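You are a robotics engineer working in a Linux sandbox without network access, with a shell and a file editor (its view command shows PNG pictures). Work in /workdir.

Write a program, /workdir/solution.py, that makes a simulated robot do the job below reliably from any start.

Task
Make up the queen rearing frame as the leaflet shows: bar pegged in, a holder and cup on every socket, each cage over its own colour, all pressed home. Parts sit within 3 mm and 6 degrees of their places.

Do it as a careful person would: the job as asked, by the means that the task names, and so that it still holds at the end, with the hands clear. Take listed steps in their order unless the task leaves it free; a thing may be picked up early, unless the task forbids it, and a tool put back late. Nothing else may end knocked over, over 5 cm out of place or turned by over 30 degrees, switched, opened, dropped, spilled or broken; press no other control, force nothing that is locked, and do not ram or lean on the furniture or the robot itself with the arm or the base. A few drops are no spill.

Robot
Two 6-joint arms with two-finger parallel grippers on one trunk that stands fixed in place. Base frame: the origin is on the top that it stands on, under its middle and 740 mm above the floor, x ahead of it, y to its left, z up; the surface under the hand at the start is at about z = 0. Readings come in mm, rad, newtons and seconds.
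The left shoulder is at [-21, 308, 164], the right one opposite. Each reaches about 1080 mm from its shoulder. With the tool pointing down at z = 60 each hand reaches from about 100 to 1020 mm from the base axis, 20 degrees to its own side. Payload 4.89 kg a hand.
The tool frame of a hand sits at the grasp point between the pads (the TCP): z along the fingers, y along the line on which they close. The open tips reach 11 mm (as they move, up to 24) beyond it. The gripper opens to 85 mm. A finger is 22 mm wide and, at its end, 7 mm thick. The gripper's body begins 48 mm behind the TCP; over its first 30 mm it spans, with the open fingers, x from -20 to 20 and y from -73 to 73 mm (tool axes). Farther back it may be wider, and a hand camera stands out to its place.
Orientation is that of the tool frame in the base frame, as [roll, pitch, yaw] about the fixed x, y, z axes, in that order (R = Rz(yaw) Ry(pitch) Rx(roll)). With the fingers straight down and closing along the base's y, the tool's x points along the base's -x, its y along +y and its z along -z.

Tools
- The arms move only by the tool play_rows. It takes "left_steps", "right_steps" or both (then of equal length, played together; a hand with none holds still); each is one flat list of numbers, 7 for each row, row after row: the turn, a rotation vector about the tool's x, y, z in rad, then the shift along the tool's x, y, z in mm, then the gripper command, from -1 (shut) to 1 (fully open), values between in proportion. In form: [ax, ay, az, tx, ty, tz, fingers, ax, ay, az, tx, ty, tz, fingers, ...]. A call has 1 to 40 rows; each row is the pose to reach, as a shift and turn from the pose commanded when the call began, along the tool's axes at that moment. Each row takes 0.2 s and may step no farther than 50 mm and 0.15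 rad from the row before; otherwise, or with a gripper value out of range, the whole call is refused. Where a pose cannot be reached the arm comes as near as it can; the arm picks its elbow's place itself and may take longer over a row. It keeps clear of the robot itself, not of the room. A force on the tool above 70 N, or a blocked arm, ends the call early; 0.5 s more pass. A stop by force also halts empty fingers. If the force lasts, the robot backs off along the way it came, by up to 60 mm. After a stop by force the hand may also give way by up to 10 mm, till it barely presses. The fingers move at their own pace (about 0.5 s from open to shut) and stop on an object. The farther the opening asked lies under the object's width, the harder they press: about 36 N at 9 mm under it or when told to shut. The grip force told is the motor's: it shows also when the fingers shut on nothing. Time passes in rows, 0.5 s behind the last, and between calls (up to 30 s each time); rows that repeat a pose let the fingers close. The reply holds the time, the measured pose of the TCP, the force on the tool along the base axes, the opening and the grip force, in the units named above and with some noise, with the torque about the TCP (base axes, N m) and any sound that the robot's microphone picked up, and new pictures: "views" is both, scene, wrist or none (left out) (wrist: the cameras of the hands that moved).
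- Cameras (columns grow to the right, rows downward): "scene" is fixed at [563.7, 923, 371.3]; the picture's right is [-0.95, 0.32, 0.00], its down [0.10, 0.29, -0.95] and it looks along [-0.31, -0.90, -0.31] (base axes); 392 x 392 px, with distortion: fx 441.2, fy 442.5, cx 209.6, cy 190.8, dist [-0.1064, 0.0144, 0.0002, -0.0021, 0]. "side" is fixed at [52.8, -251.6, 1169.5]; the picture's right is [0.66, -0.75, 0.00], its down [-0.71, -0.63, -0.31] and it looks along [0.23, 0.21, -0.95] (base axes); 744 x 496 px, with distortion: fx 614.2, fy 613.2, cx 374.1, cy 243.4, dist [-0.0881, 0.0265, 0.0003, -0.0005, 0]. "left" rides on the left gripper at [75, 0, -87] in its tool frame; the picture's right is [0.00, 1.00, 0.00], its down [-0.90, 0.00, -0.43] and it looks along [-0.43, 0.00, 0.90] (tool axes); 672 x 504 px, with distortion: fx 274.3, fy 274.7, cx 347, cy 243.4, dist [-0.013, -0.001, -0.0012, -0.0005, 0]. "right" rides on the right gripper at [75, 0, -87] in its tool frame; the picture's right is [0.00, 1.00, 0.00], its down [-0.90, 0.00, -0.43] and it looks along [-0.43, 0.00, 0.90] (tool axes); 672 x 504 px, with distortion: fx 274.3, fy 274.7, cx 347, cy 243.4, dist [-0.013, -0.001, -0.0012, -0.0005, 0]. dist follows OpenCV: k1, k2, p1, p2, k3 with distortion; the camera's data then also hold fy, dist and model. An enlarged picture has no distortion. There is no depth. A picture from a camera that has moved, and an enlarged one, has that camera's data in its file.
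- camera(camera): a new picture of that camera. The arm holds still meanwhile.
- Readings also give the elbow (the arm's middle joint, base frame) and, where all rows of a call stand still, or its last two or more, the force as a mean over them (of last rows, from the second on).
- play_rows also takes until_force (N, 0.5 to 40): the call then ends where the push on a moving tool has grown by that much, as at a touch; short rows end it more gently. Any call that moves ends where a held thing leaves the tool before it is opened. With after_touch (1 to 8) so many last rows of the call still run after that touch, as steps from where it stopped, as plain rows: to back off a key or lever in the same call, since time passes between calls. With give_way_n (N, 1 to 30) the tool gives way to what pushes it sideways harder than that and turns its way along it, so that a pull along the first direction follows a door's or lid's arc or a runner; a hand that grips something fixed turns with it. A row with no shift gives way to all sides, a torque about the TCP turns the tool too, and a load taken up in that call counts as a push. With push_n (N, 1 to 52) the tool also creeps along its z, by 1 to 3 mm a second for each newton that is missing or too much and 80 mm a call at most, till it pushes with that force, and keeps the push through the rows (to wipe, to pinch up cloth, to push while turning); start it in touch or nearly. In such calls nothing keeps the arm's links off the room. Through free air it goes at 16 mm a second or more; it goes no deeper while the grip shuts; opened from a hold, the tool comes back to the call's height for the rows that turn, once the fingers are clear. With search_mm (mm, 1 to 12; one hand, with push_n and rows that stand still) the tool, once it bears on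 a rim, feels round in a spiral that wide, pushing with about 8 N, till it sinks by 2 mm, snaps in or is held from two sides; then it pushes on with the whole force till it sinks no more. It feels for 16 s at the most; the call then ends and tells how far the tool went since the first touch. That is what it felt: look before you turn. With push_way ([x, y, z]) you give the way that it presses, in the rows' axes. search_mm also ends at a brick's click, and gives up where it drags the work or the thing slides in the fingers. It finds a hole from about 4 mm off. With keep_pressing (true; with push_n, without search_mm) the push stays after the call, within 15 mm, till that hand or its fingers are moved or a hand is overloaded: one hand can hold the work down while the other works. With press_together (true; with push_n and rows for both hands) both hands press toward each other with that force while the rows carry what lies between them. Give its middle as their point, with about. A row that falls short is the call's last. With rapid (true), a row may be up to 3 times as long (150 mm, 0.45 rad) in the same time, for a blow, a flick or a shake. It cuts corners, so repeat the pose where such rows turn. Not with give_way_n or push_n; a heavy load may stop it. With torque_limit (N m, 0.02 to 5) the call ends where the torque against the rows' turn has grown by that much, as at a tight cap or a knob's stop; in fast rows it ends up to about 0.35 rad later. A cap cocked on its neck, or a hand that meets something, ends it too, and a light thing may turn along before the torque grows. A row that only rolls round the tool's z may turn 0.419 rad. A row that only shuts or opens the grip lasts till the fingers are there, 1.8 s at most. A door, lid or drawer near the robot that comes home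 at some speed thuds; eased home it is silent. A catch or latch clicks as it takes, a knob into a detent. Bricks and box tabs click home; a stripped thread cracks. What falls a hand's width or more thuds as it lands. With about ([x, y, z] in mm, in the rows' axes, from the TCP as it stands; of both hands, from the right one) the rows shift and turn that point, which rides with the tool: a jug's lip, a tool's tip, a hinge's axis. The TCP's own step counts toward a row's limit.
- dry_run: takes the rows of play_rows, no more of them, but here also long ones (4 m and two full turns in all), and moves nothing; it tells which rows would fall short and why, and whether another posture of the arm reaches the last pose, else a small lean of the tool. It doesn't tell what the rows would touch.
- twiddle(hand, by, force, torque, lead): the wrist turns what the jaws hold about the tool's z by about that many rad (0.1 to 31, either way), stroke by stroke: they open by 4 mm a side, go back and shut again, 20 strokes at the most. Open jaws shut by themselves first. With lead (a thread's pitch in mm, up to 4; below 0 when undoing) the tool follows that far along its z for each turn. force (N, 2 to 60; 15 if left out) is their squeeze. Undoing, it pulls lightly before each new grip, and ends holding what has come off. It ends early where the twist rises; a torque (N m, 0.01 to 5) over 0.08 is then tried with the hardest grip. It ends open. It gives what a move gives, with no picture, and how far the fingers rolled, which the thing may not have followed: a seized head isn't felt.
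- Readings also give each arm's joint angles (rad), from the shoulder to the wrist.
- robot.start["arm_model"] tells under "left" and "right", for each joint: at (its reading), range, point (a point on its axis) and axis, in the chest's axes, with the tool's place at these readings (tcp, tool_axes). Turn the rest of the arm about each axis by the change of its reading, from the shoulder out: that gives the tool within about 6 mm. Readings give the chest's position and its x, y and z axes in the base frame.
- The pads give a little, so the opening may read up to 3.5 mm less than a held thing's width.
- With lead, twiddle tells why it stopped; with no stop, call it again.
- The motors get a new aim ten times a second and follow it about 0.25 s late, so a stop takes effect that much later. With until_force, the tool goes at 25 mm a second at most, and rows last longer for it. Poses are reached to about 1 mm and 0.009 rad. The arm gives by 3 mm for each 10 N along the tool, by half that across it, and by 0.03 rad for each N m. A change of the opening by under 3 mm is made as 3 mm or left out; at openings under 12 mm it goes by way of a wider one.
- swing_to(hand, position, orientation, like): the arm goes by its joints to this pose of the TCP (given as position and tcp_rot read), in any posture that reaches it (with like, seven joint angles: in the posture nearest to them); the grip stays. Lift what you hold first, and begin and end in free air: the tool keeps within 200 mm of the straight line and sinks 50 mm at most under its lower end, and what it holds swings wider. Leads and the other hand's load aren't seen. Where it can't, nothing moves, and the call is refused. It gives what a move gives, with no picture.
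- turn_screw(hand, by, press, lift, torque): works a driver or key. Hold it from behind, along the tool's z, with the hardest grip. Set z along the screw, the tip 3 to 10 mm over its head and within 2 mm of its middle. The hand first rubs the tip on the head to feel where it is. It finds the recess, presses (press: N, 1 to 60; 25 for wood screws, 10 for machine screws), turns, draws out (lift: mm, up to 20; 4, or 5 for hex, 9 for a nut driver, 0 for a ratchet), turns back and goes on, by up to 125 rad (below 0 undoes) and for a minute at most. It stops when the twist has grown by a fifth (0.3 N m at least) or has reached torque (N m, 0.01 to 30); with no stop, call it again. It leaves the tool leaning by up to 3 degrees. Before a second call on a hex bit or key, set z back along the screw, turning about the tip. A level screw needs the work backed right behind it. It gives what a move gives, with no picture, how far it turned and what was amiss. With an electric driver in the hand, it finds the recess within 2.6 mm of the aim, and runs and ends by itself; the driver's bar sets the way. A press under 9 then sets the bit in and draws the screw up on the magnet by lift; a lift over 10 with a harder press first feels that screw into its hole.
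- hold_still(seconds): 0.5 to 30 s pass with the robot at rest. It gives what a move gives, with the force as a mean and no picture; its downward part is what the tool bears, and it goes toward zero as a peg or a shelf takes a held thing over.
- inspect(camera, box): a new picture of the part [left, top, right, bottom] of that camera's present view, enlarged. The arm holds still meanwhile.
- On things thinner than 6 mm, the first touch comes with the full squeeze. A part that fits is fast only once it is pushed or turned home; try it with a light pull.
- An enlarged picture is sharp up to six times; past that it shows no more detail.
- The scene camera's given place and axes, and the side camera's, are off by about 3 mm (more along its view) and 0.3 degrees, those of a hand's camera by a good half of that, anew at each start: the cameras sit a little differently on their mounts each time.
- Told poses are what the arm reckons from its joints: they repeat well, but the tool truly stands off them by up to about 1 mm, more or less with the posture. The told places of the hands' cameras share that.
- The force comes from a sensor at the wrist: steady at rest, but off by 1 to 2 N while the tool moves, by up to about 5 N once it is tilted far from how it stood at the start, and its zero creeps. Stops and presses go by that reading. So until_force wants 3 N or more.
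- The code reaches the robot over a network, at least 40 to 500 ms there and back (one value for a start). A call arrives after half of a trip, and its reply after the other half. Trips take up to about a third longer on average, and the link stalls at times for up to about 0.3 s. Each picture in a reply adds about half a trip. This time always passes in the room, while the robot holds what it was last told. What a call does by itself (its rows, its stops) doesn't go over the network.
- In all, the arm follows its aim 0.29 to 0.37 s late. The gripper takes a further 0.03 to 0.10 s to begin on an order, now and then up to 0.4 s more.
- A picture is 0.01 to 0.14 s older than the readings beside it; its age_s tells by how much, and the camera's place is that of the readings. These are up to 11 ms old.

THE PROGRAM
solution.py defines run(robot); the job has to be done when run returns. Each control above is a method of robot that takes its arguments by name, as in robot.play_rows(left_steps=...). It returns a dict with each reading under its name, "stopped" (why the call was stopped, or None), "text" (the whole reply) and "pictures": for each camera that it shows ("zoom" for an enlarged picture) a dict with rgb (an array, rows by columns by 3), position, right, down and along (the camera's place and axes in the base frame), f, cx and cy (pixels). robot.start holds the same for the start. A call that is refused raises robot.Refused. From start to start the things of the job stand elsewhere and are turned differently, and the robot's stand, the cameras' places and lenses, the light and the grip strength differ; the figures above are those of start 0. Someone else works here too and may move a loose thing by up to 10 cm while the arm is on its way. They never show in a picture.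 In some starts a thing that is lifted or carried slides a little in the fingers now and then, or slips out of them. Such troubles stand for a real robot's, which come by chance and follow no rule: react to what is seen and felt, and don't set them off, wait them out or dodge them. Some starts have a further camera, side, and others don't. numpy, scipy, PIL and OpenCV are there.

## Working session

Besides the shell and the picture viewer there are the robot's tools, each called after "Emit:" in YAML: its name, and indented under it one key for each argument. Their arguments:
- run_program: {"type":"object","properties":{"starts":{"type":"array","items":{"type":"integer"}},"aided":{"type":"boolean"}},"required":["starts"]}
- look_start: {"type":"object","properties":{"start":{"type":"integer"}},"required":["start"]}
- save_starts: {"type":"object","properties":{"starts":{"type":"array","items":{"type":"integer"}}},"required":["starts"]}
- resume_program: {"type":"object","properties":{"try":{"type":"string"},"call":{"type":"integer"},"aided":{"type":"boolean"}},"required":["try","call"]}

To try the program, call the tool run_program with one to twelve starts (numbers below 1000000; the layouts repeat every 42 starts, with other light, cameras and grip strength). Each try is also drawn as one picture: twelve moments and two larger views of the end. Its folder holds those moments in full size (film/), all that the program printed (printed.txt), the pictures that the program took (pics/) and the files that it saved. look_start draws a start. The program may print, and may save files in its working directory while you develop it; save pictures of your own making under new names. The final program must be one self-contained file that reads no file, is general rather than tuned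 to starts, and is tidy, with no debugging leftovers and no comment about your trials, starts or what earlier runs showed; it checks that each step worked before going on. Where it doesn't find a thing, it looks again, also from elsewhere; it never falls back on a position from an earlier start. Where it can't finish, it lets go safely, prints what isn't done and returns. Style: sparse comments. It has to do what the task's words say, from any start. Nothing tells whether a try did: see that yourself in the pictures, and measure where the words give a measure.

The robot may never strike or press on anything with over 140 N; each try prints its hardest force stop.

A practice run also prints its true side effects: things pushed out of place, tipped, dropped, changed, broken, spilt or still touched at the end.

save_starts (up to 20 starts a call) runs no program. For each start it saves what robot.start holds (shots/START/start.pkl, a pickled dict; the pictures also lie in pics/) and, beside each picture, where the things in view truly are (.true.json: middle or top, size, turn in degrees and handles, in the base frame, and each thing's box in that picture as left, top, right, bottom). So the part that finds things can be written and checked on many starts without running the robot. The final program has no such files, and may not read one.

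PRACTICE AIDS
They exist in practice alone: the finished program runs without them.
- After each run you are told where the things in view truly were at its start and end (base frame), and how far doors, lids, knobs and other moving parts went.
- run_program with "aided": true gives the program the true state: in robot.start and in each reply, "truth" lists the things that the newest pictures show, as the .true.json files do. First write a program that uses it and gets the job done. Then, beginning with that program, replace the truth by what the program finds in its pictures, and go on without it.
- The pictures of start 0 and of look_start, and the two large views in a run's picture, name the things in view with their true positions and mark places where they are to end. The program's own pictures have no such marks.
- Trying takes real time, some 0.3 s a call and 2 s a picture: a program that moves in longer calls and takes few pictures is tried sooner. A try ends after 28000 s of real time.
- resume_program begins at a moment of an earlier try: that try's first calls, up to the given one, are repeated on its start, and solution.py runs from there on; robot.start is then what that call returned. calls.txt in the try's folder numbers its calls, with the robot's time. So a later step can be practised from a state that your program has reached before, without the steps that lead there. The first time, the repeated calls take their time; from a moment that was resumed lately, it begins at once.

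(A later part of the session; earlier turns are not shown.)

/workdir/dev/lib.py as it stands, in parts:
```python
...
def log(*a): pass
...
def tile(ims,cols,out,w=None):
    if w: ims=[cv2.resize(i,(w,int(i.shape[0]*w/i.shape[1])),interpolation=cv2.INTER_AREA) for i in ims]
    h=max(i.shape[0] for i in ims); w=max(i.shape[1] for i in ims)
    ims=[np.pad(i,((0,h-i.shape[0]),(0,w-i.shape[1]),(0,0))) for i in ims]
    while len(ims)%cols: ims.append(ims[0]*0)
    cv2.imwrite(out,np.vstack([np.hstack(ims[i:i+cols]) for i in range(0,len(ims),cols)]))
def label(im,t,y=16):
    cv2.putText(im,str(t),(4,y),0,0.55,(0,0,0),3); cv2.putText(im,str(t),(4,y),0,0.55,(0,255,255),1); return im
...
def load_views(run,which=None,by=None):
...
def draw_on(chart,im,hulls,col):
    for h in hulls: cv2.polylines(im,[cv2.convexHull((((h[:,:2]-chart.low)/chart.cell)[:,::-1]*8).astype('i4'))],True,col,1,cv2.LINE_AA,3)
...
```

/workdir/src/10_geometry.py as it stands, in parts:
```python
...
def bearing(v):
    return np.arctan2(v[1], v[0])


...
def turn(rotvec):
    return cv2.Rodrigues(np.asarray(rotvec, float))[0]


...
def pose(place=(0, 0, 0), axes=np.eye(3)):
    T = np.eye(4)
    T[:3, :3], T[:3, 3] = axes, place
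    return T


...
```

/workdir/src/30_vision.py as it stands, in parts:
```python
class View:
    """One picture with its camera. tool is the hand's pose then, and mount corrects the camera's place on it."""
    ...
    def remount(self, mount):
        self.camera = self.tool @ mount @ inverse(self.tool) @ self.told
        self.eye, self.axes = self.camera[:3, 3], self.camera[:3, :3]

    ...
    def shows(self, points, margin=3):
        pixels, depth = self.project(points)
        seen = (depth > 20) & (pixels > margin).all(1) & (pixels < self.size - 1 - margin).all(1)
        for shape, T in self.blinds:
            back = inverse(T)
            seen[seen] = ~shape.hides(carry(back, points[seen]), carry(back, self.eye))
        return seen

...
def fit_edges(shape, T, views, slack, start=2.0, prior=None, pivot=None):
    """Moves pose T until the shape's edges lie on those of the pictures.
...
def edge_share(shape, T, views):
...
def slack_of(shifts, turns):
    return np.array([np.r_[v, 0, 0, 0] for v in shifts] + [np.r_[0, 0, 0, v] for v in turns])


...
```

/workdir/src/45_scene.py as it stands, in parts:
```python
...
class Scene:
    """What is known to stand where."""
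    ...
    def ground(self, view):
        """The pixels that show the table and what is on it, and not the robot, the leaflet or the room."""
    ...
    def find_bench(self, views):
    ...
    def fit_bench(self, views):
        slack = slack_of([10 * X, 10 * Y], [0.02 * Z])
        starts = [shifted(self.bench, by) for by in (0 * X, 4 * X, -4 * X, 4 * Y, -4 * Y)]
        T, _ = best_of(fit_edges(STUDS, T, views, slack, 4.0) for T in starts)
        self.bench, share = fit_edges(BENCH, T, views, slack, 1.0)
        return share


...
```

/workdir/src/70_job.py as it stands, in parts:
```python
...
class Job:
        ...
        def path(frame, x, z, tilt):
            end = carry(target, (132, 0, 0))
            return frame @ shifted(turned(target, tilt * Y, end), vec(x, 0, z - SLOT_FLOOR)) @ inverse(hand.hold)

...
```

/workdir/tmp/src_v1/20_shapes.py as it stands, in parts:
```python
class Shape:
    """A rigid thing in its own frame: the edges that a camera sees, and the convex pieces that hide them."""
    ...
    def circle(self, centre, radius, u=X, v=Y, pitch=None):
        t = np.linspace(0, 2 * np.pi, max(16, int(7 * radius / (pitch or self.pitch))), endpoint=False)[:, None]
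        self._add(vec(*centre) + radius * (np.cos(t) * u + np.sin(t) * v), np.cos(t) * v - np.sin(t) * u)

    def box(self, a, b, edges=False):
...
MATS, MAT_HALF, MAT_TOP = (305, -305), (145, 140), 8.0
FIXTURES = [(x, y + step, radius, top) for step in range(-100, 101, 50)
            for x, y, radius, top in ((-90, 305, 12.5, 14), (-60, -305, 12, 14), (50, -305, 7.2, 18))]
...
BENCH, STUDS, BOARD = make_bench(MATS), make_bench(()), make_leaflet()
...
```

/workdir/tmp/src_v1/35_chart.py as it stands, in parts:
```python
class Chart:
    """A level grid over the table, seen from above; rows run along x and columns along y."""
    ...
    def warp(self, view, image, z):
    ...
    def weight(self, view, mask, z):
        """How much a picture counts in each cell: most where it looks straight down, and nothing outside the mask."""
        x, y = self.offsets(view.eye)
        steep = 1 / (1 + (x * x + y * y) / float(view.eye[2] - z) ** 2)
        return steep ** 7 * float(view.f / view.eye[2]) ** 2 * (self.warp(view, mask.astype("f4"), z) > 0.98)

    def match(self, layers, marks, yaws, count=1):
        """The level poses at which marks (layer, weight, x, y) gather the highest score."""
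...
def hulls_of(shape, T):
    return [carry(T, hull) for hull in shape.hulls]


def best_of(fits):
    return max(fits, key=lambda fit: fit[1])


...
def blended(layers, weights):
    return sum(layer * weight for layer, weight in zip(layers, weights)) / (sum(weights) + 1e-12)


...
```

```bash
cd /workdir && cat src/35_chart.py src/40_kinematics.py dev/log.py dev/lib.py dev/l.sh dev/show.py dev/ed.py; ls runs | tail -30; df -h . | tail -1; nproc; free -m
```

```text
class Chart:
    """A level grid over the table, seen from above; rows run along x and columns along y."""

    def __init__(self, low, high, cell):
        self.low, self.cell = vec(*low), cell
        self.shape = tuple(((vec(*high) - self.low) / cell).astype(int) + 1)

    def place(self, index, z=0.0):
        return vec(*(self.low + self.cell * vec(*index)), z)

    def offsets(self, origin):
        """The cells' x as a column and their y as a row, measured from origin."""
        x, y = (np.float32(self.low[i] - origin[i]) + self.cell * np.arange(self.shape[i], dtype="f4") for i in (0, 1))
        return x[:, None], y[None]

    def footprint(self, hulls):
        mask = np.zeros(self.shape, "u1")
        for hull in hulls:
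            cv2.fillConvexPoly(mask, cv2.convexHull(((hull[:, 1::-1] - self.low[::-1]) * 8 / self.cell).astype("i4")), 1, shift=3)
        return mask > 0

    def warp(self, view, image, z):
        lens = np.array([[view.f, 0, view.centre[0]], [0, view.f, view.centre[1]], [0, 0, 1]])
        H = lens @ view.axes.T @ np.column_stack([self.cell * Y, self.cell * X, vec(*self.low, z) - view.eye])
        blur = 0.4 * self.cell * view.f / max(view.eye[2] - z, 50)
        image = cv2.GaussianBlur(image, (0, 0), blur) if blur > 0.6 else image
        warped = cv2.warpPerspective(image, H, self.shape[::-1], flags=cv2.INTER_LINEAR | cv2.WARP_INVERSE_MAP)
        x, y = self.offsets(view.eye)
        warped[x * view.axes[0, 2] + y * view.axes[1, 2] + (z - view.eye[2]) * view.axes[2, 2] < 20] = 0
        return warped

    def weight(self, view, mask, z):
        """How much a picture counts in each cell: most where it looks straight down, and nothing outside the mask."""
        x, y = self.offsets(view.eye)
        steep = 1 / (1 + (x * x + y * y) / float(view.eye[2] - z) ** 2)
        return steep ** 7 * float(view.f / view.eye[2]) ** 2 * (self.warp(view, mask.astype("f4"), z) > 0.98)

    def match(self, layers, marks, yaws, count=1):
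        """The level poses at which marks (layer, weight, x, y) gather the highest score."""
        pad = int(max(np.hypot(x, y) for _, _, x, y in marks) / self.cell) + 1
        padded = {k: np.pad(cv2.GaussianBlur(layers[k], (0, 0), 1.0), pad) for k in {mark[0] for mark in marks}}
        found = []
        for yaw in yaws:
            R, score = turn(yaw * Z), np.zeros(self.shape, "f4")
            for layer, weight, x, y in marks:
                i, j = pad + np.rint(R[:2, :2] @ (x, y) / self.cell).astype(int)
                score += weight * padded[layer][i:i + self.shape[0], j:j + self.shape[1]]
            found.append((score.max(), pose(self.place(np.unravel_index(score.argmax(), self.shape)), R)))
        return [T for _, T in sorted(found, key=lambda f: -f[0])[:count]]


def outline(view, hulls, grow=0):
    """The pixels that these convex bodies cover."""
    mask = np.zeros(view.rgb.shape[:2], "u1")
    for hull in hulls:
        depth = (hull - view.eye) @ view.axes[:, 2] - 5
        front, back = depth > 0, depth <= 0
        share = (depth[front, None] / (depth[front, None] - depth[back]))[..., None]
        cut = hull[front, None] + share * (hull[back] - hull[front, None])
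        pixels = view.project(np.vstack([hull[front], cut.reshape(-1, 3)]))[0]
        if len(pixels) > 2:
            cv2.fillConvexPoly(mask, cv2.convexHull((pixels * 8).astype("i4")), 1, shift=3)
    return cv2.dilate(mask, np.ones((2 * grow + 1,) * 2)) > 0


def hulls_of(shape, T):
    return [carry(T, hull) for hull in shape.hulls]


def best_of(fits):
    return max(fits, key=lambda fit: fit[1])


def ramp(value, low, high):
    return np.clip((value - low) / (high - low), 0, 1)


def blended(layers, weights):
    return sum(layer * weight for layer, weight in zip(layers, weights)) / (sum(weights) + 1e-12)


def tints(rgb, seen, level, cell):
    """How well each cell matches each colour, judged against the grey of the table and the mats round it."""
    rgb = rgb.astype("f4") + 2
    ground = (rgb / level[..., None])[seen][::5]
    for _ in range(2):
        grey = np.median(ground, 0)
        off = np.ptp(ground / grey, axis=1) / (ground / grey).max(1)
        ground = ground[off <= max(0.15, np.percentile(off, 30))]
    hue, saturation, value = cv2.split(cv2.cvtColor(rgb / grey, cv2.COLOR_RGB2HSV))
    hue = (hue + 60) % 360 - 60
    step = max(1, round(4 / cell))
    shade, known = (100 * value / level)[::step, ::step], seen[::step, ::step].astype("f4")
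    filled = cv2.GaussianBlur(shade * known, (0, 0), 8) / (cv2.GaussianBlur(known, (0, 0), 8) + 1e-9)
    usual = cv2.medianBlur(np.where(known, shade, filled).clip(1, 255).astype("u1"), 21)
    contrast = value * 100 / cv2.resize(usual, value.shape[::-1])

    def band(low, high, least):
        return ramp(hue, low - 3, low + 3) * ramp(-hue, -high - 3, 3 - high) * ramp(saturation, least - 0.06, least + 0.06)

    lit = ramp(value, 0.08, 0.2)
    pale = ramp(contrast, 1.15, 1.4) * ramp(-saturation, -0.6, -0.5)
    layers = {"blue": band(205, 255, 0.42) * lit, "green": band(80, 165, 0.33) * lit, "red": band(-25, 9, 0.42) * lit,
              "orange": band(8, 34, 0.36) * lit, "yellow": band(38, 68, 0.5) * lit, "white": pale,
              "cream": np.maximum(pale, band(27, 62, 0.22) * ramp(-saturation, -0.7, -0.6) * ramp(value, 0.4, 0.6)),
              "bright": np.log(contrast).clip(-0.5, 0.5)}
    return {name: layer * seen for name, layer in layers.items()}
DOWN = np.diag([-1.0, 1.0, -1.0])
MIRROR = np.diag([1.0, -1.0, 1.0, 1.0])
UPPER_ARM, FOREARM, WRIST_ASIDE, WRIST_AHEAD, WRIST_TO_TCP = 425.0, 392.2, 134.0, 100.0, 242.0
JOINTS = [0, 1, 3, 4, 5, 6]


def tip_reach(width):
    return 24.0 - 57.15 + np.sqrt(57.15 ** 2 - (width / 2 - 5.3) ** 2)


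def grid(xs, ys, zs, radius):
    return np.array([(*p, radius) for p in itertools.product(xs, ys, zs)], float)


def rod(a, b, radius, pitch=25.0):
    n = int(norm(np.subtract(b, a)) / pitch) + 2
    return np.column_stack([np.linspace(a, b, n), np.full(n, radius)])


@functools.lru_cache(200)
def finger_balls(width):
    """Points on both fingers in the tool frame, each with the room that it needs."""
    y, tip = width / 2, tip_reach(width)
    across = np.linspace(-11, 11, 7)
    finger = np.vstack([
        grid(across, (y, y + 3.5, y + 7), (tip,), 0),
        grid(across[::2], (y, y + 7), tip - vec(3.5, 7, 11, 15, 20, 26, 32, 38), 0),
        grid((-7.5, 0, 7.5), (y + 13,), tip - vec(7, 13, 20, 28, 36), 0.5),
        grid((-9, 9), (y + 8, y + 17, y + 26), (tip - 48,), 9),
        *[rod((x, y + 26, tip - 50), (x, 57 + y / 7, -74 - y / 4), 10, 12) for x in (-8, 8)]])
    return np.vstack([finger, finger * (1, -1, 1, 1)])


BODY_BALLS = np.vstack([
    grid((0,), (-24, 0, 24), (-66, -86), 25),
    grid((-24, 24), (-14, 14), (-108,), 18), grid((0,), (-24, 24), (-108,), 22),
    rod((0, 0, -130), (0, 0, -255), 46),
    grid((-47,), (-8, 8), (-91, -104, -118), 16),
    grid((80,), (-5, 5), (-103,), 26), rod((45, 0, -120), (65, 0, -110), 14, 10)])
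FINGER_ZONE = np.vstack([grid((0,), (-35, 35), (-45,), 30), grid((0,), (-15, 15), (0,), 25)])


def hand_shape(width):
    """What of a hand can hide things from its own camera."""
    s, y, tip = Shape(1.0), width / 2, tip_reach(width)
    s.box((-19, -44, -100), (19, 44, -45))
    for side in (1, -1):
        s.box((-11.5, side * (y - 0.2), tip - 39), (11.5, side * (y + 8), tip + 0.5))
        s.box((-9, side * y, tip - 39), (9, side * (y + 14), tip - 6))
        s.box((-17, side * (y + 1), tip - 56), (17, side * (y + 34), tip - 38))
        s.box((-20.5, side * min(y + 1, 4), -95), (20.5, side * 76, tip - 52))
    return s


class Limb:
    """An arm's geometry. The right arm is worked out as the left one's mirror image."""

    def __init__(self, model, chest):
        foot = vec(*model["point"][0]) + chest
        self.mirror = np.eye(4) if foot[1] > 0 else MIRROR
        self.shoulder = carry(self.mirror, foot)
        self.low, self.high = np.array(model["range"])[JOINTS].T

    def within_limits(self, q, margin=0.06):
        return bool((q > self.low + margin).all() and (q < self.high - margin).all())

    def _chain(self, q):
        ahead = heading(-q[0])
        side, pitch = vec(-ahead[1], ahead[0], 0), q[1] + q[2] - q[3]
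        elbow = self.shoulder + UPPER_ARM * (np.sin(q[1]) * ahead + np.cos(q[1]) * Z)
        wrist = elbow + FOREARM * (np.sin(q[1] + q[2]) * ahead + np.cos(q[1] + q[2]) * Z)
        return side, elbow, wrist, np.cos(pitch) * ahead - np.sin(pitch) * Z, pitch

    def tool(self, q):
        side, _, wrist, link, pitch = self._chain(q)
        R = turn(-q[0] * Z) @ turn(pitch * Y) @ turn((q[4] - np.pi / 2) * X) @ turn(q[5] * Z) @ DOWN
        return self.mirror @ pose(wrist - WRIST_ASIDE * side + WRIST_AHEAD * link + WRIST_TO_TCP * R[:, 2], R) @ self.mirror

    def joints(self, T):
        """The elbow-up posture for a tool pose, or None."""
        T = self.mirror @ T @ self.mirror
        d = T[:3, 3] - WRIST_TO_TCP * T[:3, 2] - self.shoulder
        out = np.hypot(d[0], d[1])
        if out < WRIST_ASIDE + 30:
            return None
        azimuth = bearing(d) + np.arcsin(WRIST_ASIDE / out)
        M = turn(-azimuth * Z) @ T[:3, :3] @ DOWN
        lean, pitch = np.arcsin(np.clip(-M[1, 2], -1, 1)), np.arctan2(M[0, 2], M[2, 2])
        r, z = np.sqrt(out ** 2 - WRIST_ASIDE ** 2) - WRIST_AHEAD * np.cos(pitch), d[2] + WRIST_AHEAD * np.sin(pitch)
        bend = (r * r + z * z - UPPER_ARM ** 2 - FOREARM ** 2) / (2 * UPPER_ARM * FOREARM)
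        if not -1 < bend < 0.96 or abs(lean) > 1.2 or r < 20:
            return None
        elbow = np.arccos(bend)
        lift = np.arctan2(r, z) - np.arctan2(FOREARM * np.sin(elbow), UPPER_ARM + FOREARM * np.cos(elbow))
        q = vec(-azimuth, lift, elbow, lift + elbow - pitch, lean + np.pi / 2, np.arctan2(M[1, 0], M[1, 1]))
        return q if self.within_limits(q) else None

    def balls(self, q):
        """Balls that cover the shoulder with the upper arm, the forearm, and the wrist."""
        side, elbow, wrist, link, _ = self._chain(q)
        hub, cross = self.shoulder, wrist - WRIST_ASIDE * side
        parts = ([rod(hub, hub - 155 * side, 64), rod(hub - 138 * side, elbow - 138 * side, 52, 35), rod(elbow - 155 * side, elbow, 64)],
                 [rod(elbow - 7 * side, wrist - 7 * side, 44, 35)],
                 [rod(wrist + 12 * side, cross, 46), rod(cross - 20 * link, cross + WRIST_AHEAD * link, 46)])
        return [np.vstack(p) @ self.mirror for p in parts]


def placed(T, balls):
    return np.column_stack([carry(T, balls[:, :3]), balls[:, 3]])


def gap(a, b):
    return (norm(a[:, None, :3] - b[:, :3], axis=2) - a[:, 3:] - b[:, 3]).min()


class Obstacles:
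    """Boxes and cylinders, each given as its pose, its half sizes and whether it is round about its z."""

    def __init__(self, solids):
        self.centres = np.array([T[:3, 3] for T, _, _ in solids])
        self.axes = np.array([T[:3, :3] for T, _, _ in solids])
        self.halves = np.array([half for _, half, _ in solids], float)
        self.round = np.array([is_round for _, _, is_round in solids])

    def distances(self, points, which):
        local = np.abs((points - self.centres[which, None]) @ self.axes[which])
        is_round, halves = self.round[which], self.halves[which, None]
        local[is_round, :, 0] = np.hypot(local[is_round, :, 0], local[is_round, :, 1])
        local -= halves
        local[is_round, :, 1] = -1e3
        return norm(local.clip(0), axis=2) + local.max(2).clip(None, 0)

    def rooms(self, balls, shifts, enough):
        """The room left round the balls at each of these shifts."""
        points = (balls[:, :3] + shifts[:, None]).reshape(-1, 3)
        middle = (points.min(0) + points.max(0)) / 2
        span = norm(points - middle, axis=1).max() + balls[:, 3].max()
        near = np.flatnonzero(self.distances(middle[None], np.arange(len(self.round)))[:, 0] < span + enough)
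        if not len(near):
            return np.full(len(shifts), enough)
        return (self.distances(points, near).min(0).reshape(len(shifts), -1) - balls[:, 3]).min(1).clip(None, enough)

    def room(self, balls, enough=30.0):
        return self.rooms(balls, np.zeros((1, 3)), enough)[0]


def block(T, low, high):
    return T @ pose(np.add(low, high) / 2), np.subtract(high, low) / 2, False


def drum(T, radius, z0, z1, at=(0, 0)):
    return T @ pose((*at, (z0 + z1) / 2)), vec(radius, radius, (z1 - z0) / 2), True


import pickle,time,sys,traceback
np.set_printoptions(precision=1,suppress=True,linewidth=220,legacy='1.25')
_clock=[0,0]; _views=[]; _f=open('log.txt','w'); _kept=[]
def log(*a):
    print('%4d'%_clock[0],*[('%.2f'%x if isinstance(x,float) else x) for x in a],file=_f,flush=True)
def keep(sc):
    _kept.append(dict(clock=_clock[0],bench=sc.bench,frame=sc.frame,parts=[(p.kind,p.T,p.colour,sc.seats.index(p.seat) if p.seat else None) for p in sc.parts])); pickle.dump(_kept,open('scenes.pkl','wb'))
_call=Hand.call
def _c(self,control,**k):
    r=_call(self,control,**k); _clock[0]=r.get('clock',_clock[0]); _clock[1]+=1
    if r.get('heard') and r['heard']!='snap': log('      HEARD',r['heard'])
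    return r
Hand.call=_c
_view=Hand.view
def _rec(self,*a,**k):
    v=_view(self,*a,**k); by=sys._getframe(1).f_code.co_name
    _views.append(dict(told=v.told,f=v.f,centre=v.centre,tool=v.tool,mount=self.mount,w=self.width,hand=self.name,q={self.name:self.q,self.other.name:self.other.q},by=by,clock=_clock[0],call=_clock[1],frame=self.scene.frame,
        held=self.held and (self.held.kind,self.hold),seated=[i for i,s in enumerate(self.scene.seats) if s.part]))
    pickle.dump(_views,open('views.pkl','wb')); v.number=len(_views)-1
    if by not in('sweep',): log('        view',v.number,by,'call',_clock[1])
    return v
Hand.view=_rec
_run=run
def run(robot):
    try: _run(robot)
    except BaseException: log(traceback.format_exc()); raise
    finally:
        import resource; log('cpu',time.process_time(),'MB',resource.getrusage(0).ru_maxrss//1024)
import glob,pickle,json,os,sys
def log(*a): pass
def keep(*a): pass
for _f in sorted(glob.glob('/workdir/src/*.py')): exec(compile(open(_f).read(),_f,'exec'))
np.set_printoptions(precision=2,suppress=True,linewidth=180)
def overlay(view,items,gam=0.75,up=1):
    im=((view.rgb[:,:,::-1]/255.)**gam*255).astype('u1').copy()
    if up!=1: im=cv2.resize(im,None,fx=up,fy=up,interpolation=cv2.INTER_CUBIC)
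    for sh,T in items:
        _,px,n,_=view.edges(sh,T)
        if not len(px): continue
        off,st=view.nearest_edges(px,n,2.0)
        for p,o,s in zip(px,off,st):
            p=(p+0.5)*up-0.5
            cv2.circle(im,(int(p[0]*8),int(p[1]*8)),8,(0,255,0) if s>0.3 and abs(o)<1.5 else (255,0,255),-1,cv2.LINE_AA,3)
    return im
def tile(ims,cols,out,w=None):
    if w: ims=[cv2.resize(i,(w,int(i.shape[0]*w/i.shape[1])),interpolation=cv2.INTER_AREA) for i in ims]
    h=max(i.shape[0] for i in ims); w=max(i.shape[1] for i in ims)
    ims=[np.pad(i,((0,h-i.shape[0]),(0,w-i.shape[1]),(0,0))) for i in ims]
    while len(ims)%cols: ims.append(ims[0]*0)
    cv2.imwrite(out,np.vstack([np.hstack(ims[i:i+cols]) for i in range(0,len(ims),cols)]))
def label(im,t,y=16):
    cv2.putText(im,str(t),(4,y),0,0.55,(0,0,0),3); cv2.putText(im,str(t),(4,y),0,0.55,(0,255,255),1); return im
NOMINAL=pose((74.5,0,-88.5),axes_along(vec(-0.4305,0,0.9026),vec(-0.9,0,-0.43)))
def pview(f):
    p=pickle.load(open(f,'rb')); v=View(p); v.tool=v.told@inverse(NOMINAL); return v
def lview(f):
    d=pickle.load(open(f,'rb'))
    t=d['told']; v=View(dict(rgb=d['rgb'],f=d['f'],cx=d['centre'][0],cy=d['centre'][1],position=t[:3,3],along=t[:3,2],down=t[:3,1]),d['tool'],d.get('mount',np.eye(4)),[(hand_shape(d.get('w',85)),d['tool'])])
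    v.meta=d; return v
def jview(f):
    d=json.load(open(f[:-4]+'.json')); d['rgb']=cv2.imread(f)[:,:,::-1].copy(); v=View(d); v.tool=v.told@inverse(NOMINAL); return v
def load_views(run,which=None,by=None):
    log=pickle.load(open(f'{run}/views.pkl','rb')); files=sorted(glob.glob(f'{run}/pics/*.json'),key=lambda f:int(os.path.basename(f).split('_')[0]))
    js=[json.load(open(f)) for f in files]; out=[]; k=0
    for i,m in enumerate(log):
        j=k
        while j<len(js) and not (norm(np.subtract(js[j]['position'],m['told'][:3,3]))<0.06 and abs(js[j]['f']-m['f'])<0.06 and abs(js[j]['cx']-m['centre'][0])<0.06): j+=1
        if j==len(js): out.append(None); continue
        k=j+1
        if (which is not None and i not in which) or (by and m['by'] not in by): out.append(None); continue
        d=dict(js[j]); d['rgb']=cv2.imread(files[j][:-5]+'.png')[:,:,::-1].copy()
        v=View(d,m['tool'],m['mount'],[(hand_shape(m['w']),m['tool'])]); v.robot=np.vstack(LIMB[m['hand']].balls(m['q'][m['hand']])[:2]+LIMB[OTHER[m['hand']]].balls(m['q'][OTHER[m['hand']]])+[rod((0,0,20),(-100,0,500),48)]); v.meta=m; v.number=i; v.file=files[j]; out.append(v)
    return [v for v in out if v is not None]
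def truth_of(start):
    th={}
    for f in glob.glob(f'/workdir/shots/{start%42 if start>43 else start}/pics/*.true.json'):
        for t in json.load(open(f))['things']: th[(t['name'],tuple(t['centre']))]=t
    return list(th.values())

START=pickle.load(open('/workdir/shots/0/start.pkl','rb'))
LIMB={n:Limb(START['arm_model'][n],vec(*START['chest position'])) for n in('left','right')}; OTHER={'left':'right','right':'left'}
def chart_image(ov):
    ov.chart=Chart(*ov.corners,1.5); a,b=0,1e-9
    for v in ov.views:
        w=ov.chart.weight(v,ov.scene.ground(v),ov.z)[...,None]; a=a+w*ov.chart.warp(v,v.rgb,ov.z); b=b+w
    return (a/b).astype('u1')[:,:,::-1].copy()
def draw_on(chart,im,hulls,col):
    for h in hulls: cv2.polylines(im,[cv2.convexHull((((h[:,:2]-chart.low)/chart.cell)[:,::-1]*8).astype('i4'))],True,col,1,cv2.LINE_AA,3)
class FakeRobot:
    start=START
    def camera(self,camera): return {'pictures':START['pictures']}
def fake_hands(sc):
    L,R=Hand(FakeRobot(),'left',sc),Hand(FakeRobot(),'right',sc); L.other,R.other=R,L
    for H in(L,R): H.q=H.home; H.T=H.limb.tool(H.home)
    return L,R
def seat_all(sc,n):
    for s in sc.seats[:n]:
        s.part=Part(s.kind,np.eye(4),s.colour); s.part.seat=s; sc.parts.append(s.part)
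    sc.move_frame(sc.frame)
def scene_at(run,v):
    S=pickle.load(open(run+'/scenes.pkl','rb')); s=[k for k in S if k['clock']<=v.meta['clock']] or S[:1]; s=s[-1]
    sc=Scene(); sc.bench=s['bench']; sc.frame=v.meta['frame']; sc.parts=[Part(k,T,c) for k,T,c,seat in s['parts'] if seat is None]
    for i in v.meta['seated']: p=Part(sc.seats[i].kind,np.eye(4),sc.seats[i].colour); sc.parts.append(p); sc.fill(sc.seats[i],p)
    return sc
def show(run,ns,out='tmp/a.png',cols=2,w=560,plain=False):
    ims=[]
    for v in load_views(run,ns):
        m=v.meta; sc=scene_at(run,v); items=[(sc.assembly('frame','bar','holder','cup','cage'),sc.frame)]
        held=[(SHAPES[m['held'][0]],v.tool@m['held'][1])] if m['held'] else []
        items+=[(p.shape,p.T) for p in sc.loose()] if not held else []
        ims.append(label(overlay(v,[] if plain else items+held,0.6),v.number))
    tile(ims,cols,out,w)
#!/bin/bash
# l.sh run start from to
awk -v a=$3 -v b=$4 '$1+0>=a && $1+0<=b' /workdir/runs/$1_start$2/log.txt | grep -v "${5:-   push}" | awk '/^ *[0-9]+ +view/{v=v" v"$3; next} {print $0 v; v=""}' | tr -s ' ' | cut -c1-190
import sys; sys.path.insert(0,'/workdir/dev')
from lib import *
run=glob.glob("/workdir/runs/"+sys.argv[1]+("" if "start" in sys.argv[1] else "*"))[0]; a=[x for x in sys.argv[2:] if x!='p']; ns=[int(x) for x in a]
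show(run,ns,cols=2 if len(ns)<5 else 3,w=560 if len(ns)<5 else 420,plain='p' in sys.argv)
def sub(f,a,b,n=1):
    s=open('/workdir/src/'+f).read(); assert s.count(a)>=1,(f,a); assert n==0 or s.count(a)==n,(f,a,s.count(a)); open('/workdir/src/'+f,'w').write(s.replace(a,b))
def fn(f,name,new,indent='    '):
    """replace def `name` (up to the next def/class at the same or lower indent)"""
    import re
    s=open('/workdir/src/'+f).read(); m=list(re.finditer(r'^%sdef %s\('%(indent,name),s,re.M)); assert len(m)==1,(f,name,len(m)); i=m[0].start()
    e=re.search(r'\n\n+(?=%s(def |@)|\S)'%indent,s[i:]); j=i+e.start()+1 if e else len(s)
    open('/workdir/src/'+f,'w').write(s[:i]+new.strip('\n')+'\n'+s[j:] if new.strip() else s[:i]+s[j:].lstrip('\n'))
018_start0
018_start10
018_start12
018_start15
018_start2
018_start25
018_start31
018_start37
018_start38
018_start8
019_start2
020_start0
021_start0
021_start12
021_start15
021_start31
021_start33
021_start38
022_start0
023_start0
024_start0
025_start0
026_start33
027_start33
028_start0
029_start0
029_start12
029_start2
029_start20
029_start33
/dev/vda        252G  4.1G   78G   5% /
2
               total        used        free      shared  buff/cache   available
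Mem:            3984         360        3494          13         368        3624
Swap:              0           0           0
```

```bash
cd /workdir && cat tmp/t22.py; for s in 0 2 12 20 33; do echo == $s; grep -E "bench|calibrate|survey: frame" runs/029_start$s/log.txt | head -5; done; ls runs/018_start0 runs/021_start0 runs/029_start20
```

```text
import sys; sys.path.insert(0,'/workdir/dev')
from lib import *
run='runs/029_start20'; vs=load_views(run,[5,9,17,21]); sc=scene_at(run,vs[0]); sc.bench=pickle.load(open(run+'/scenes.pkl','rb'))[0]['bench']
tile([overlay(v,[(BENCH,sc.bench)],0.6) for v in vs],2,'tmp/a.png',620)
== 0
  39 survey: frame [426.2  25.    0. ] 0.75
  77 calibrate right 6 [425.6  26.6  -0.2] [ 0.6 -0.3 -0.6] 0.79
 117 calibrate left 6 [426.5  25.8  -0.2] [ 0.2  0.1 -0.9] 0.80
 117 bench 0.58 [380.   29.7   0. ]
== 2
  49 survey: frame [309.4 119.4   0. ] 0.42
  89 calibrate right 6 [308.6 124.2  -0.1] [-0.1  1.2  2. ] 0.84
 136 calibrate left 6 [309.  123.7   0.2] [ 1.8  0.7 -0.4] 0.75
 136 bench 0.59 [380.4 128.4   0. ]
== 12
  44 survey: frame [370.3 120.2   0. ] 0.61
  84 calibrate right 6 [369.7 121.1   0.4] [ 0.  -0.3  0.6] 0.80
 127 calibrate left 6 [369.7 121.3  -0. ] [ 0.2 -0.   2.7] 0.79
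 127 bench 0.64 [380.  130.2   0. ]
 600 survey: frame [436.5 246.3   0. ] 0.71
== 20
  38 survey: frame [358.6 131.7   0. ] 0.70
  76 calibrate right 6 [356.6 133.6  -0.1] [ 0.9 -0.9 -0.5] 0.73
 116 calibrate left 6 [356.8 133.3  -0.1] [1.1 1.4 3.2] 0.77
 116 bench 0.23 [367.  143.4   0. ]
== 33
  38 survey: frame [336.6 -67.5   0. ] 0.57
  75 calibrate right 6 [336.7 -66.9  -0.1] [0.2 0.2 1.5] 0.82
 113 calibrate left 6 [337.  -67.2  -0. ] [ 3.2  1.1 -0.2] 0.79
 113 bench 0.59 [279.7 -70.    0. ]
runs/018_start0:
calls.txt
film
film.png
pics
printed.txt
solution.py
views.pkl

runs/021_start0:
calls.txt
film
film.png
info.pkl
info2.pkl
pics
printed.txt
solution.py
views.pkl

runs/029_start20:
calls.txt
film
film.png
log.txt
pics
printed.txt
scenes.pkl
solution.py
views.pkl
```

```bash
cd /workdir && python3 - <<'E'
import json,glob
for s in (0,20):
    f=glob.glob(f'shots/{s}/pics/*side.true.json') or glob.glob(f'shots/{s}/pics/*.true.json')
    t=json.load(open(f[0])); print(s,[(x['name'],x['centre'],x.get('yaw_deg',x.get('turn'))) for x in t['things']][:20]); print(t['things'][0])
E
```

```text
0 [('rearing frame', [426.0, 26.0, 41.0], None), ('cell bar', [465.0, 335.0, 19.0], None), ('locking peg', [359.0, 218.0, 15.0], None), ('locking peg', [363.0, 399.0, 15.0], None), ('cell cup', [363.0, -285.0, 17.0], None), ('cell cup', [495.0, -372.0, 17.0], None), ('cell cup', [418.0, -333.0, 17.0], None), ('cell cup', [397.0, -287.0, 17.0], None), ('cell cup', [339.0, -169.0, 17.0], None), ('cup holder', [298.0, 412.0, 16.0], None), ('queen cage', [498.0, -259.0, 20.0], None), ('cup holder', [178.0, 407.0, 8.0], None), ('queen cage', [222.0, -428.0, 11.0], None), ('cup holder', [293.0, 257.0, 16.0], None), ('queen cage', [501.0, -167.0, 20.0], None), ('cup holder', [219.0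, 232.0, 8.0], None)]
{'name': 'rearing frame', 'centre': [426.0, 26.0, 41.0], 'size': [274.0, 120.0, 82.0], 'yaw': -93.0, 'tilt': 0, 'foot_top_z': [0.0, 82.0], 'box': [327, 139, 457, 263]}
20 [('rearing frame', [357.0, 133.0, 41.0], None), ('cell bar', [432.0, 547.0, 19.0], None), ('locking peg', [348.0, 362.0, 15.0], None), ('locking peg', [513.0, 503.0, 15.0], None), ('cell cup', [399.0, -119.0, 17.0], None), ('cell cup', [346.0, -200.0, 17.0], None), ('cell cup', [410.0, -241.0, 17.0], None), ('cell cup', [396.0, -200.0, 17.0], None), ('cell cup', [370.0, -288.0, 17.0], None), ('cup holder', [264.0, 528.0, 16.0], None), ('queen cage', [347.0, -110.0, 20.0], None), ('cup holder', [142.0, 496.0, 8.0], None), ('queen cage', [233.0, -307.0, 19.0], None), ('cup holder', [253.0, 421.0, 16.0], None), ('queen cage', [483.0, 64.0, 12.0], None), ('cup holder', [212.0, 255.0, 8.0], None)]
{'name': 'rearing frame', 'centre': [357.0, 133.0, 41.0], 'size': [274.0, 120.0, 82.0], 'yaw': -89.0, 'tilt': 0, 'foot_top_z': [0.0, 82.0], 'box': [274, 225, 395, 290]}
```

```bash
cd /workdir && cat > tmp/t23.py <<'E'
import sys; sys.path.insert(0,'/workdir/dev')
from lib import *
import time
for run in sys.argv[1:]:
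    run='runs/'+run
    try: vs=load_views(run,range(24))
    except Exception as e: print(run,e); continue
    for v in vs: v.remount(np.eye(4))
    sc=Scene(); t=time.time()
    sh=sc.find_bench(vs[::2]); a=sc.bench
    print(run,len(vs),round(sh,2),a[:2,3],round(bearing(a[:3,0])*57.3,2),round(time.time()-t,1),end=' | ')
    sh=sc.fit_bench(vs); a=sc.bench
    print(round(sh,2),a[:2,3],round(bearing(a[:3,0])*57.3,2))
E
python3 tmp/t23.py 029_start{0,2,12,20,33} 021_start{15,31,38} 018_start{8,10,25,37}
```

```text
runs/029_start0 24 0.53 [380.15  29.75] -0.02 1.7 | 0.54 [380.37  29.7 ] -0.03
runs/029_start2 24 0.53 [381.79 125.71] -0.2 1.6 | 0.53 [381.89 126.13] -0.26
runs/029_start12 24 0.54 [380.15 131.4 ] 0.02 1.6 | 0.54 [380.17 131.18] 0.01
runs/029_start20 24 0.24 [371.12 143.33] -2.12 1.6 | 0.23 [370.88 140.29] -2.07
runs/029_start33 24 0.5 [282.71 -71.22] 0.03 1.4 | 0.5 [283.07 -71.32] -0.07
runs/021_start15 24 0.54 [378.6  -70.07] -0.05 1.6 | 0.59 [379.13 -73.21] -0.14
runs/021_start31 24 0.51 [380.56  30.44] 0.06 1.7 | 0.53 [380.56  30.  ] 0.2
runs/021_start38 24 0.55 [380.72 129.69] -0.26 1.6 | 0.56 [380.91 129.94] -0.26
runs/018_start8 24 0.54 [331.29  29.28] -0.08 1.4 | 0.56 [331.59  29.13] -0.15
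runs/018_start10 24 0.53 [380.93 129.14] -0.17 1.6 | 0.54 [381.41 128.82] -0.19
runs/018_start25 24 0.41 [ 327.86 -117.35] 0.36 1.4 | 0.42 [ 328.   -117.75] 0.45
runs/018_start37 24 0.53 [381.37 128.03] -0.23 1.6 | 0.54 [382.26 128.75] -0.26
```

```bash
cd /workdir && cat > tmp/t24.py <<'E'
import sys; sys.path.insert(0,'/workdir/dev')
from lib import *
ims=[]
for run in sys.argv[1:]:
    vs=load_views('runs/'+run,range(24))[::2]
    sc=Scene()
    chart, layers = Chart((-100, -800), (850, 800), 4.0), []
    for view in vs:
        view.remount(np.eye(4))
        shade = np.log(view.rgb.mean(2, dtype="f4") + 8)
        contrast = shade - cv2.GaussianBlur(shade, (0, 0), 20 * view.f / view.eye[2])
        layers.append(chart.warp(view, contrast.clip(-0.15, 0.15), MAT_TOP))
    W=[chart.weight(view, sc.ground(view), MAT_TOP) for view in vs]
    layer = blended(layers, W)
    marks = [(0, -sign, 160 - 8 * sign, y) for y in range(-200, 201, 40) for sign in (1, -1)]
    for y, sign, side, step in itertools.product(MATS, (1, -1), (1, -1), range(-120, 121, 30)):
        marks += [(0, sign, side * (MAT_HALF[0] + 7 * sign), y + step), (0, sign, step, y + side * (MAT_HALF[1] + 7 * sign))]
    B=chart.match([layer], marks, np.arange(-0.3, 0.31, 0.02),4)
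    print(run,[(b[:2,3],round(bearing(b[:3,0]),2)) for b in B])
    im=cv2.cvtColor(((layer/0.3+0.5)*255).clip(0,255).astype('u1'),cv2.COLOR_GRAY2BGR)
    im2=(blended([chart.warp(v,v.rgb,MAT_TOP) for v in vs],[w[...,None] for w in W])[:,:,::-1]).astype('u1').copy()
    draw_on(chart,im2,hulls_of(BENCH,B[0]),(0,255,0))
    ims+=[im,im2]
tile(ims,2,'tmp/a.png',600)
E
python3 tmp/t24.py 029_start20 018_start25 029_start0
```

```text
029_start20 [(array([372., 148.]), np.float64(-0.04)), (array([380., 148.]), np.float64(0.0)), (array([372., 148.]), np.float64(-0.02)), (array([384., 148.]), np.float64(0.02))]
018_start25 [(array([ 328., -120.]), np.float64(0.0)), (array([ 328., -120.]), np.float64(0.02)), (array([ 328., -116.]), np.float64(-0.02)), (array([ 328., -120.]), np.float64(0.04))]
029_start0 [(array([380.,  36.]), np.float64(0.0)), (array([380.,  36.]), np.float64(-0.02)), (array([380.,  36.]), np.float64(0.02)), (array([372.,  32.]), np.float64(0.04))]
```

View /workdir/tmp/a.png

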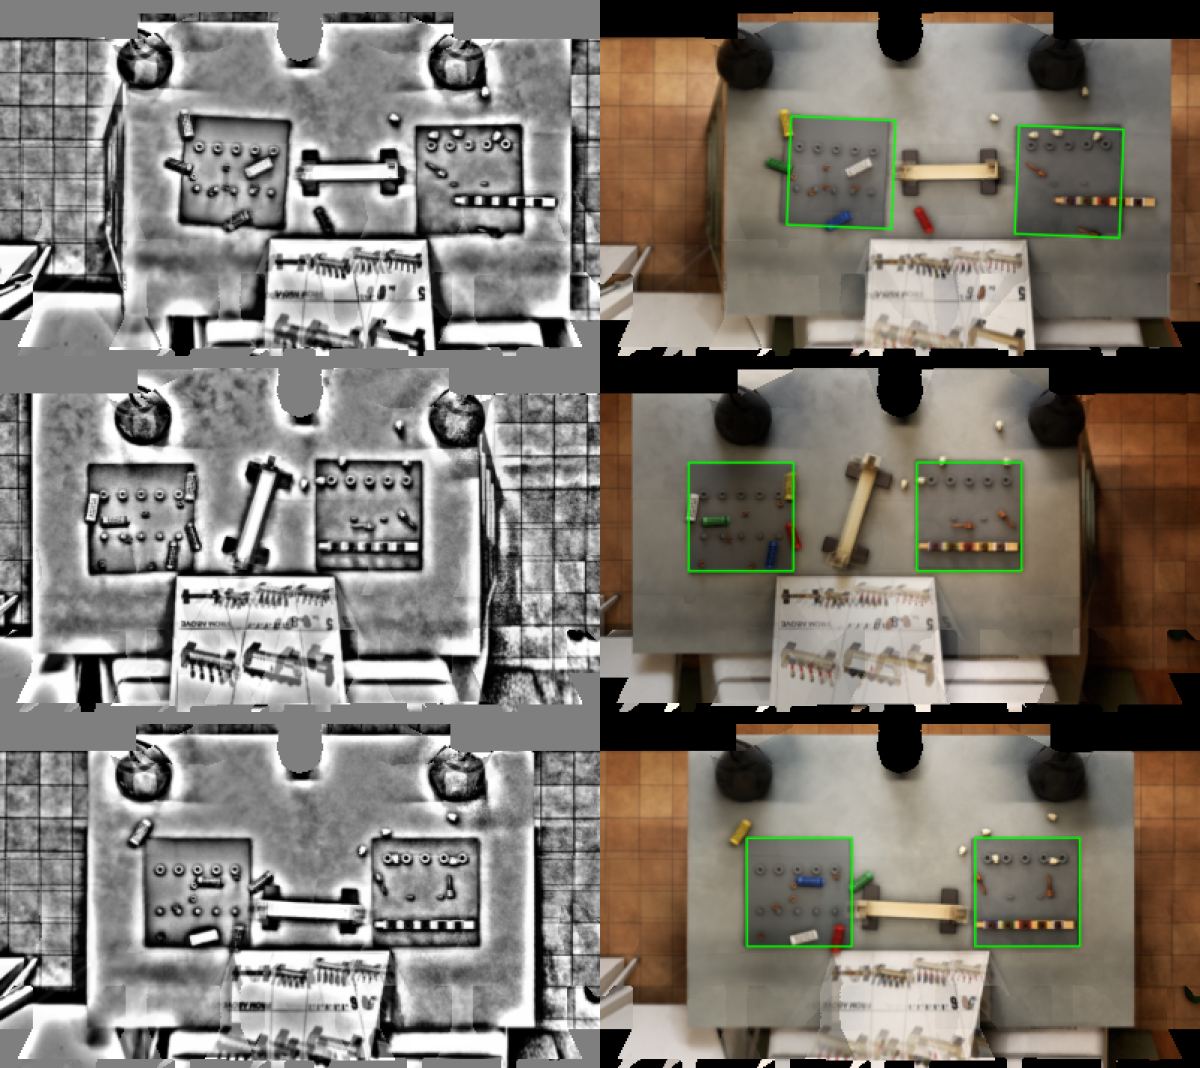

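```bash
cd /workdir && python3 - <<'E'
import json,glob,collections
c=collections.Counter()
for f in glob.glob('shots/*/pics/*.true.json'):
    t=json.load(open(f))
    for x in t['things']: c[x['name']]+=1
print(c, t.keys())
E
cat runs/029_start20/printed.txt | head -40; ls shots/*/pics/*side.png | wc -l
```

```text
Counter({'cell cup': 844, 'cup holder': 672, 'queen cage': 532, 'locking peg': 344, 'rearing frame': 172, 'cell bar': 172}) dict_keys(['time_s', 'things'])
the bar: the bar is not where it was; looking again
the holder on white: the left hand met something; looking again
the holder on white: the left hand met something; looking again
the cup on green: the cup is not where it was; looking again
the cup on red: the cup is not where it was; looking again
the cup on red: the cup has moved in the fingers; looking again
the cup on yellow: the cup is not where it was; looking again
the cup on yellow: the right hand fell short; looking again
the cup on yellow: the right hand met something; looking again
the cup on yellow: the cup is not where it was; looking again
the cup on white: the right hand met something; looking again
the cup on white: the right hand met something; looking again
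the cup on white: the right hand met something; looking again
the cup on white: the right hand met something; looking again
the cup on white: the right hand met something; looking again
the cup on white: the right hand met something; looking again
the cup on white: the right hand met something; looking again
the cup on white: the right hand met something; looking again
the cup on white: the right hand met something; looking again
the cage on blue: the blue cage is not where it was; looking again
the cage on green: the green cage is not where it was; looking again
the cage on yellow: the yellow cage is not where it was; looking again
Not done: the cup on white, the cage on white
43
```

```bash
cd /workdir && cat > tmp/t25.py <<'E'
import sys; sys.path.insert(0,'/workdir/dev')
from lib import *
def mat(y):
    s=Shape(5.0); s.box((-145,-140,0),(145,140,8),edges=True); st=Shape(5.0)
    for x,yy,r,top in FIXTURES:
        if yy*y>0: s.circle((x,yy-y,top),r,pitch=1.5); st.circle((x,yy-y,top),r,pitch=1.5)
    return s,st
for run in sys.argv[1:]:
    vs=load_views('runs/'+run,range(24))
    last={v.meta['hand']:v.meta['mount'] for v in load_views('runs/'+run,range(40,60))} if '029' in run else {}
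    for v in vs: v.remount(last.get(v.meta['hand'],np.eye(4)))
    sc=Scene(); sc.find_bench(vs[::2]); B=sc.bench; out=[]
    for y in MATS:
        s,st=mat(y); T0=pose(B[:3,3]+y*Y)
        slack = slack_of([10 * X, 10 * Y], [0.05 * Z])
        use=[v for v in vs if v.shows(T0[None,:3,3],20).all()]
        starts=[T0@pose((a,b,0),turn(c*Z)) for a in(-8,0,8) for b in(-8,0,8) for c in(-0.04,0,0.04)]
        T,sh=best_of(fit_edges(s,T,use[::2],slack,5.0) for T in starts)
        T,sh=fit_edges(s,T,use,slack,1.0)
        out.append(f"{T[:2,3]-(0,y)} {bearing(T[:3,0])*57.3:.2f} sh {sh:.2f} studs {edge_share(st,T,use):.2f}")
    print(run,*out,sep='   |   ')
E
python3 tmp/t25.py 029_start{0,2,12,20,33} 021_start{15,31,38} 018_start{8,10,25,37}
```

```text
029_start0   |   [380.08  29.5 ] -0.01 sh 0.68 studs 0.67   |   [380.07  30.46] 0.07 sh 0.53 studs 0.50
029_start2   |   [381.11 128.16] -0.25 sh 0.63 studs 0.67   |   [379.44 128.82] 0.16 sh 0.57 studs 0.53
029_start12   |   [379.91 129.87] -0.15 sh 0.64 studs 0.68   |   [380.  130.4] -0.00 sh 0.62 studs 0.58
029_start20   |   [374.91 147.26] 0.68 sh 0.66 studs 0.67   |   [360.62 133.11] -2.98 sh 0.35 studs 0.34
029_start33   |   [279.45 -70.35] -0.10 sh 0.57 studs 0.61   |   [280.77 -70.13] 0.16 sh 0.59 studs 0.56
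021_start15   |   [379.45 -71.82] -0.56 sh 0.57 studs 0.55   |   [378.25 -70.4 ] -0.01 sh 0.56 studs 0.55
021_start31   |   [379.34  29.72] -0.07 sh 0.51 studs 0.47   |   [381.2   29.86] 0.02 sh 0.54 studs 0.50
021_start38   |   [382.33 129.64] -0.28 sh 0.56 studs 0.56   |   [379.37 130.42] 0.07 sh 0.57 studs 0.56
018_start8   |   [332.56  28.25] -0.02 sh 0.57 studs 0.54   |   [330.7   29.45] -0.00 sh 0.58 studs 0.56
018_start10   |   [382.53 128.67] -0.09 sh 0.65 studs 0.68   |   [380.11 130.44] -0.10 sh 0.51 studs 0.47
018_start25   |   [ 320.84 -122.58] -0.54 sh 0.54 studs 0.46   |   [ 329.69 -119.07] -0.65 sh 0.53 studs 0.49
018_start37   |   [382.31 129.36] -0.46 sh 0.52 studs 0.52   |   [380.87 128.23] -0.21 sh 0.56 studs 0.52
```

```bash
cd /workdir && cat > tmp/t26.py <<'E'
import sys; sys.path.insert(0,'/workdir/dev')
from lib import *
ims=[]
for s in range(42):
    f=glob.glob(f'shots/{s}/start.pkl')
    if not f: continue
    p=pickle.load(open(f[0],'rb'))['pictures']
    if 'side' not in p: print(s,'no side'); continue
    v=View(p['side']); chart=Chart((0,-700),(650,700),3.3)
    im=chart.warp(v,v.rgb,8)[:,:,::-1].copy(); im=((im/np.percentile(im,97)).clip(0,1)**0.8*255).astype('u1')
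    ims.append(label(im,s))
tile(ims[:21],3,'tmp/a.png'); tile(ims[21:],3,'tmp/b.png')
E
python3 tmp/t26.py
```

```text
(no output)
```

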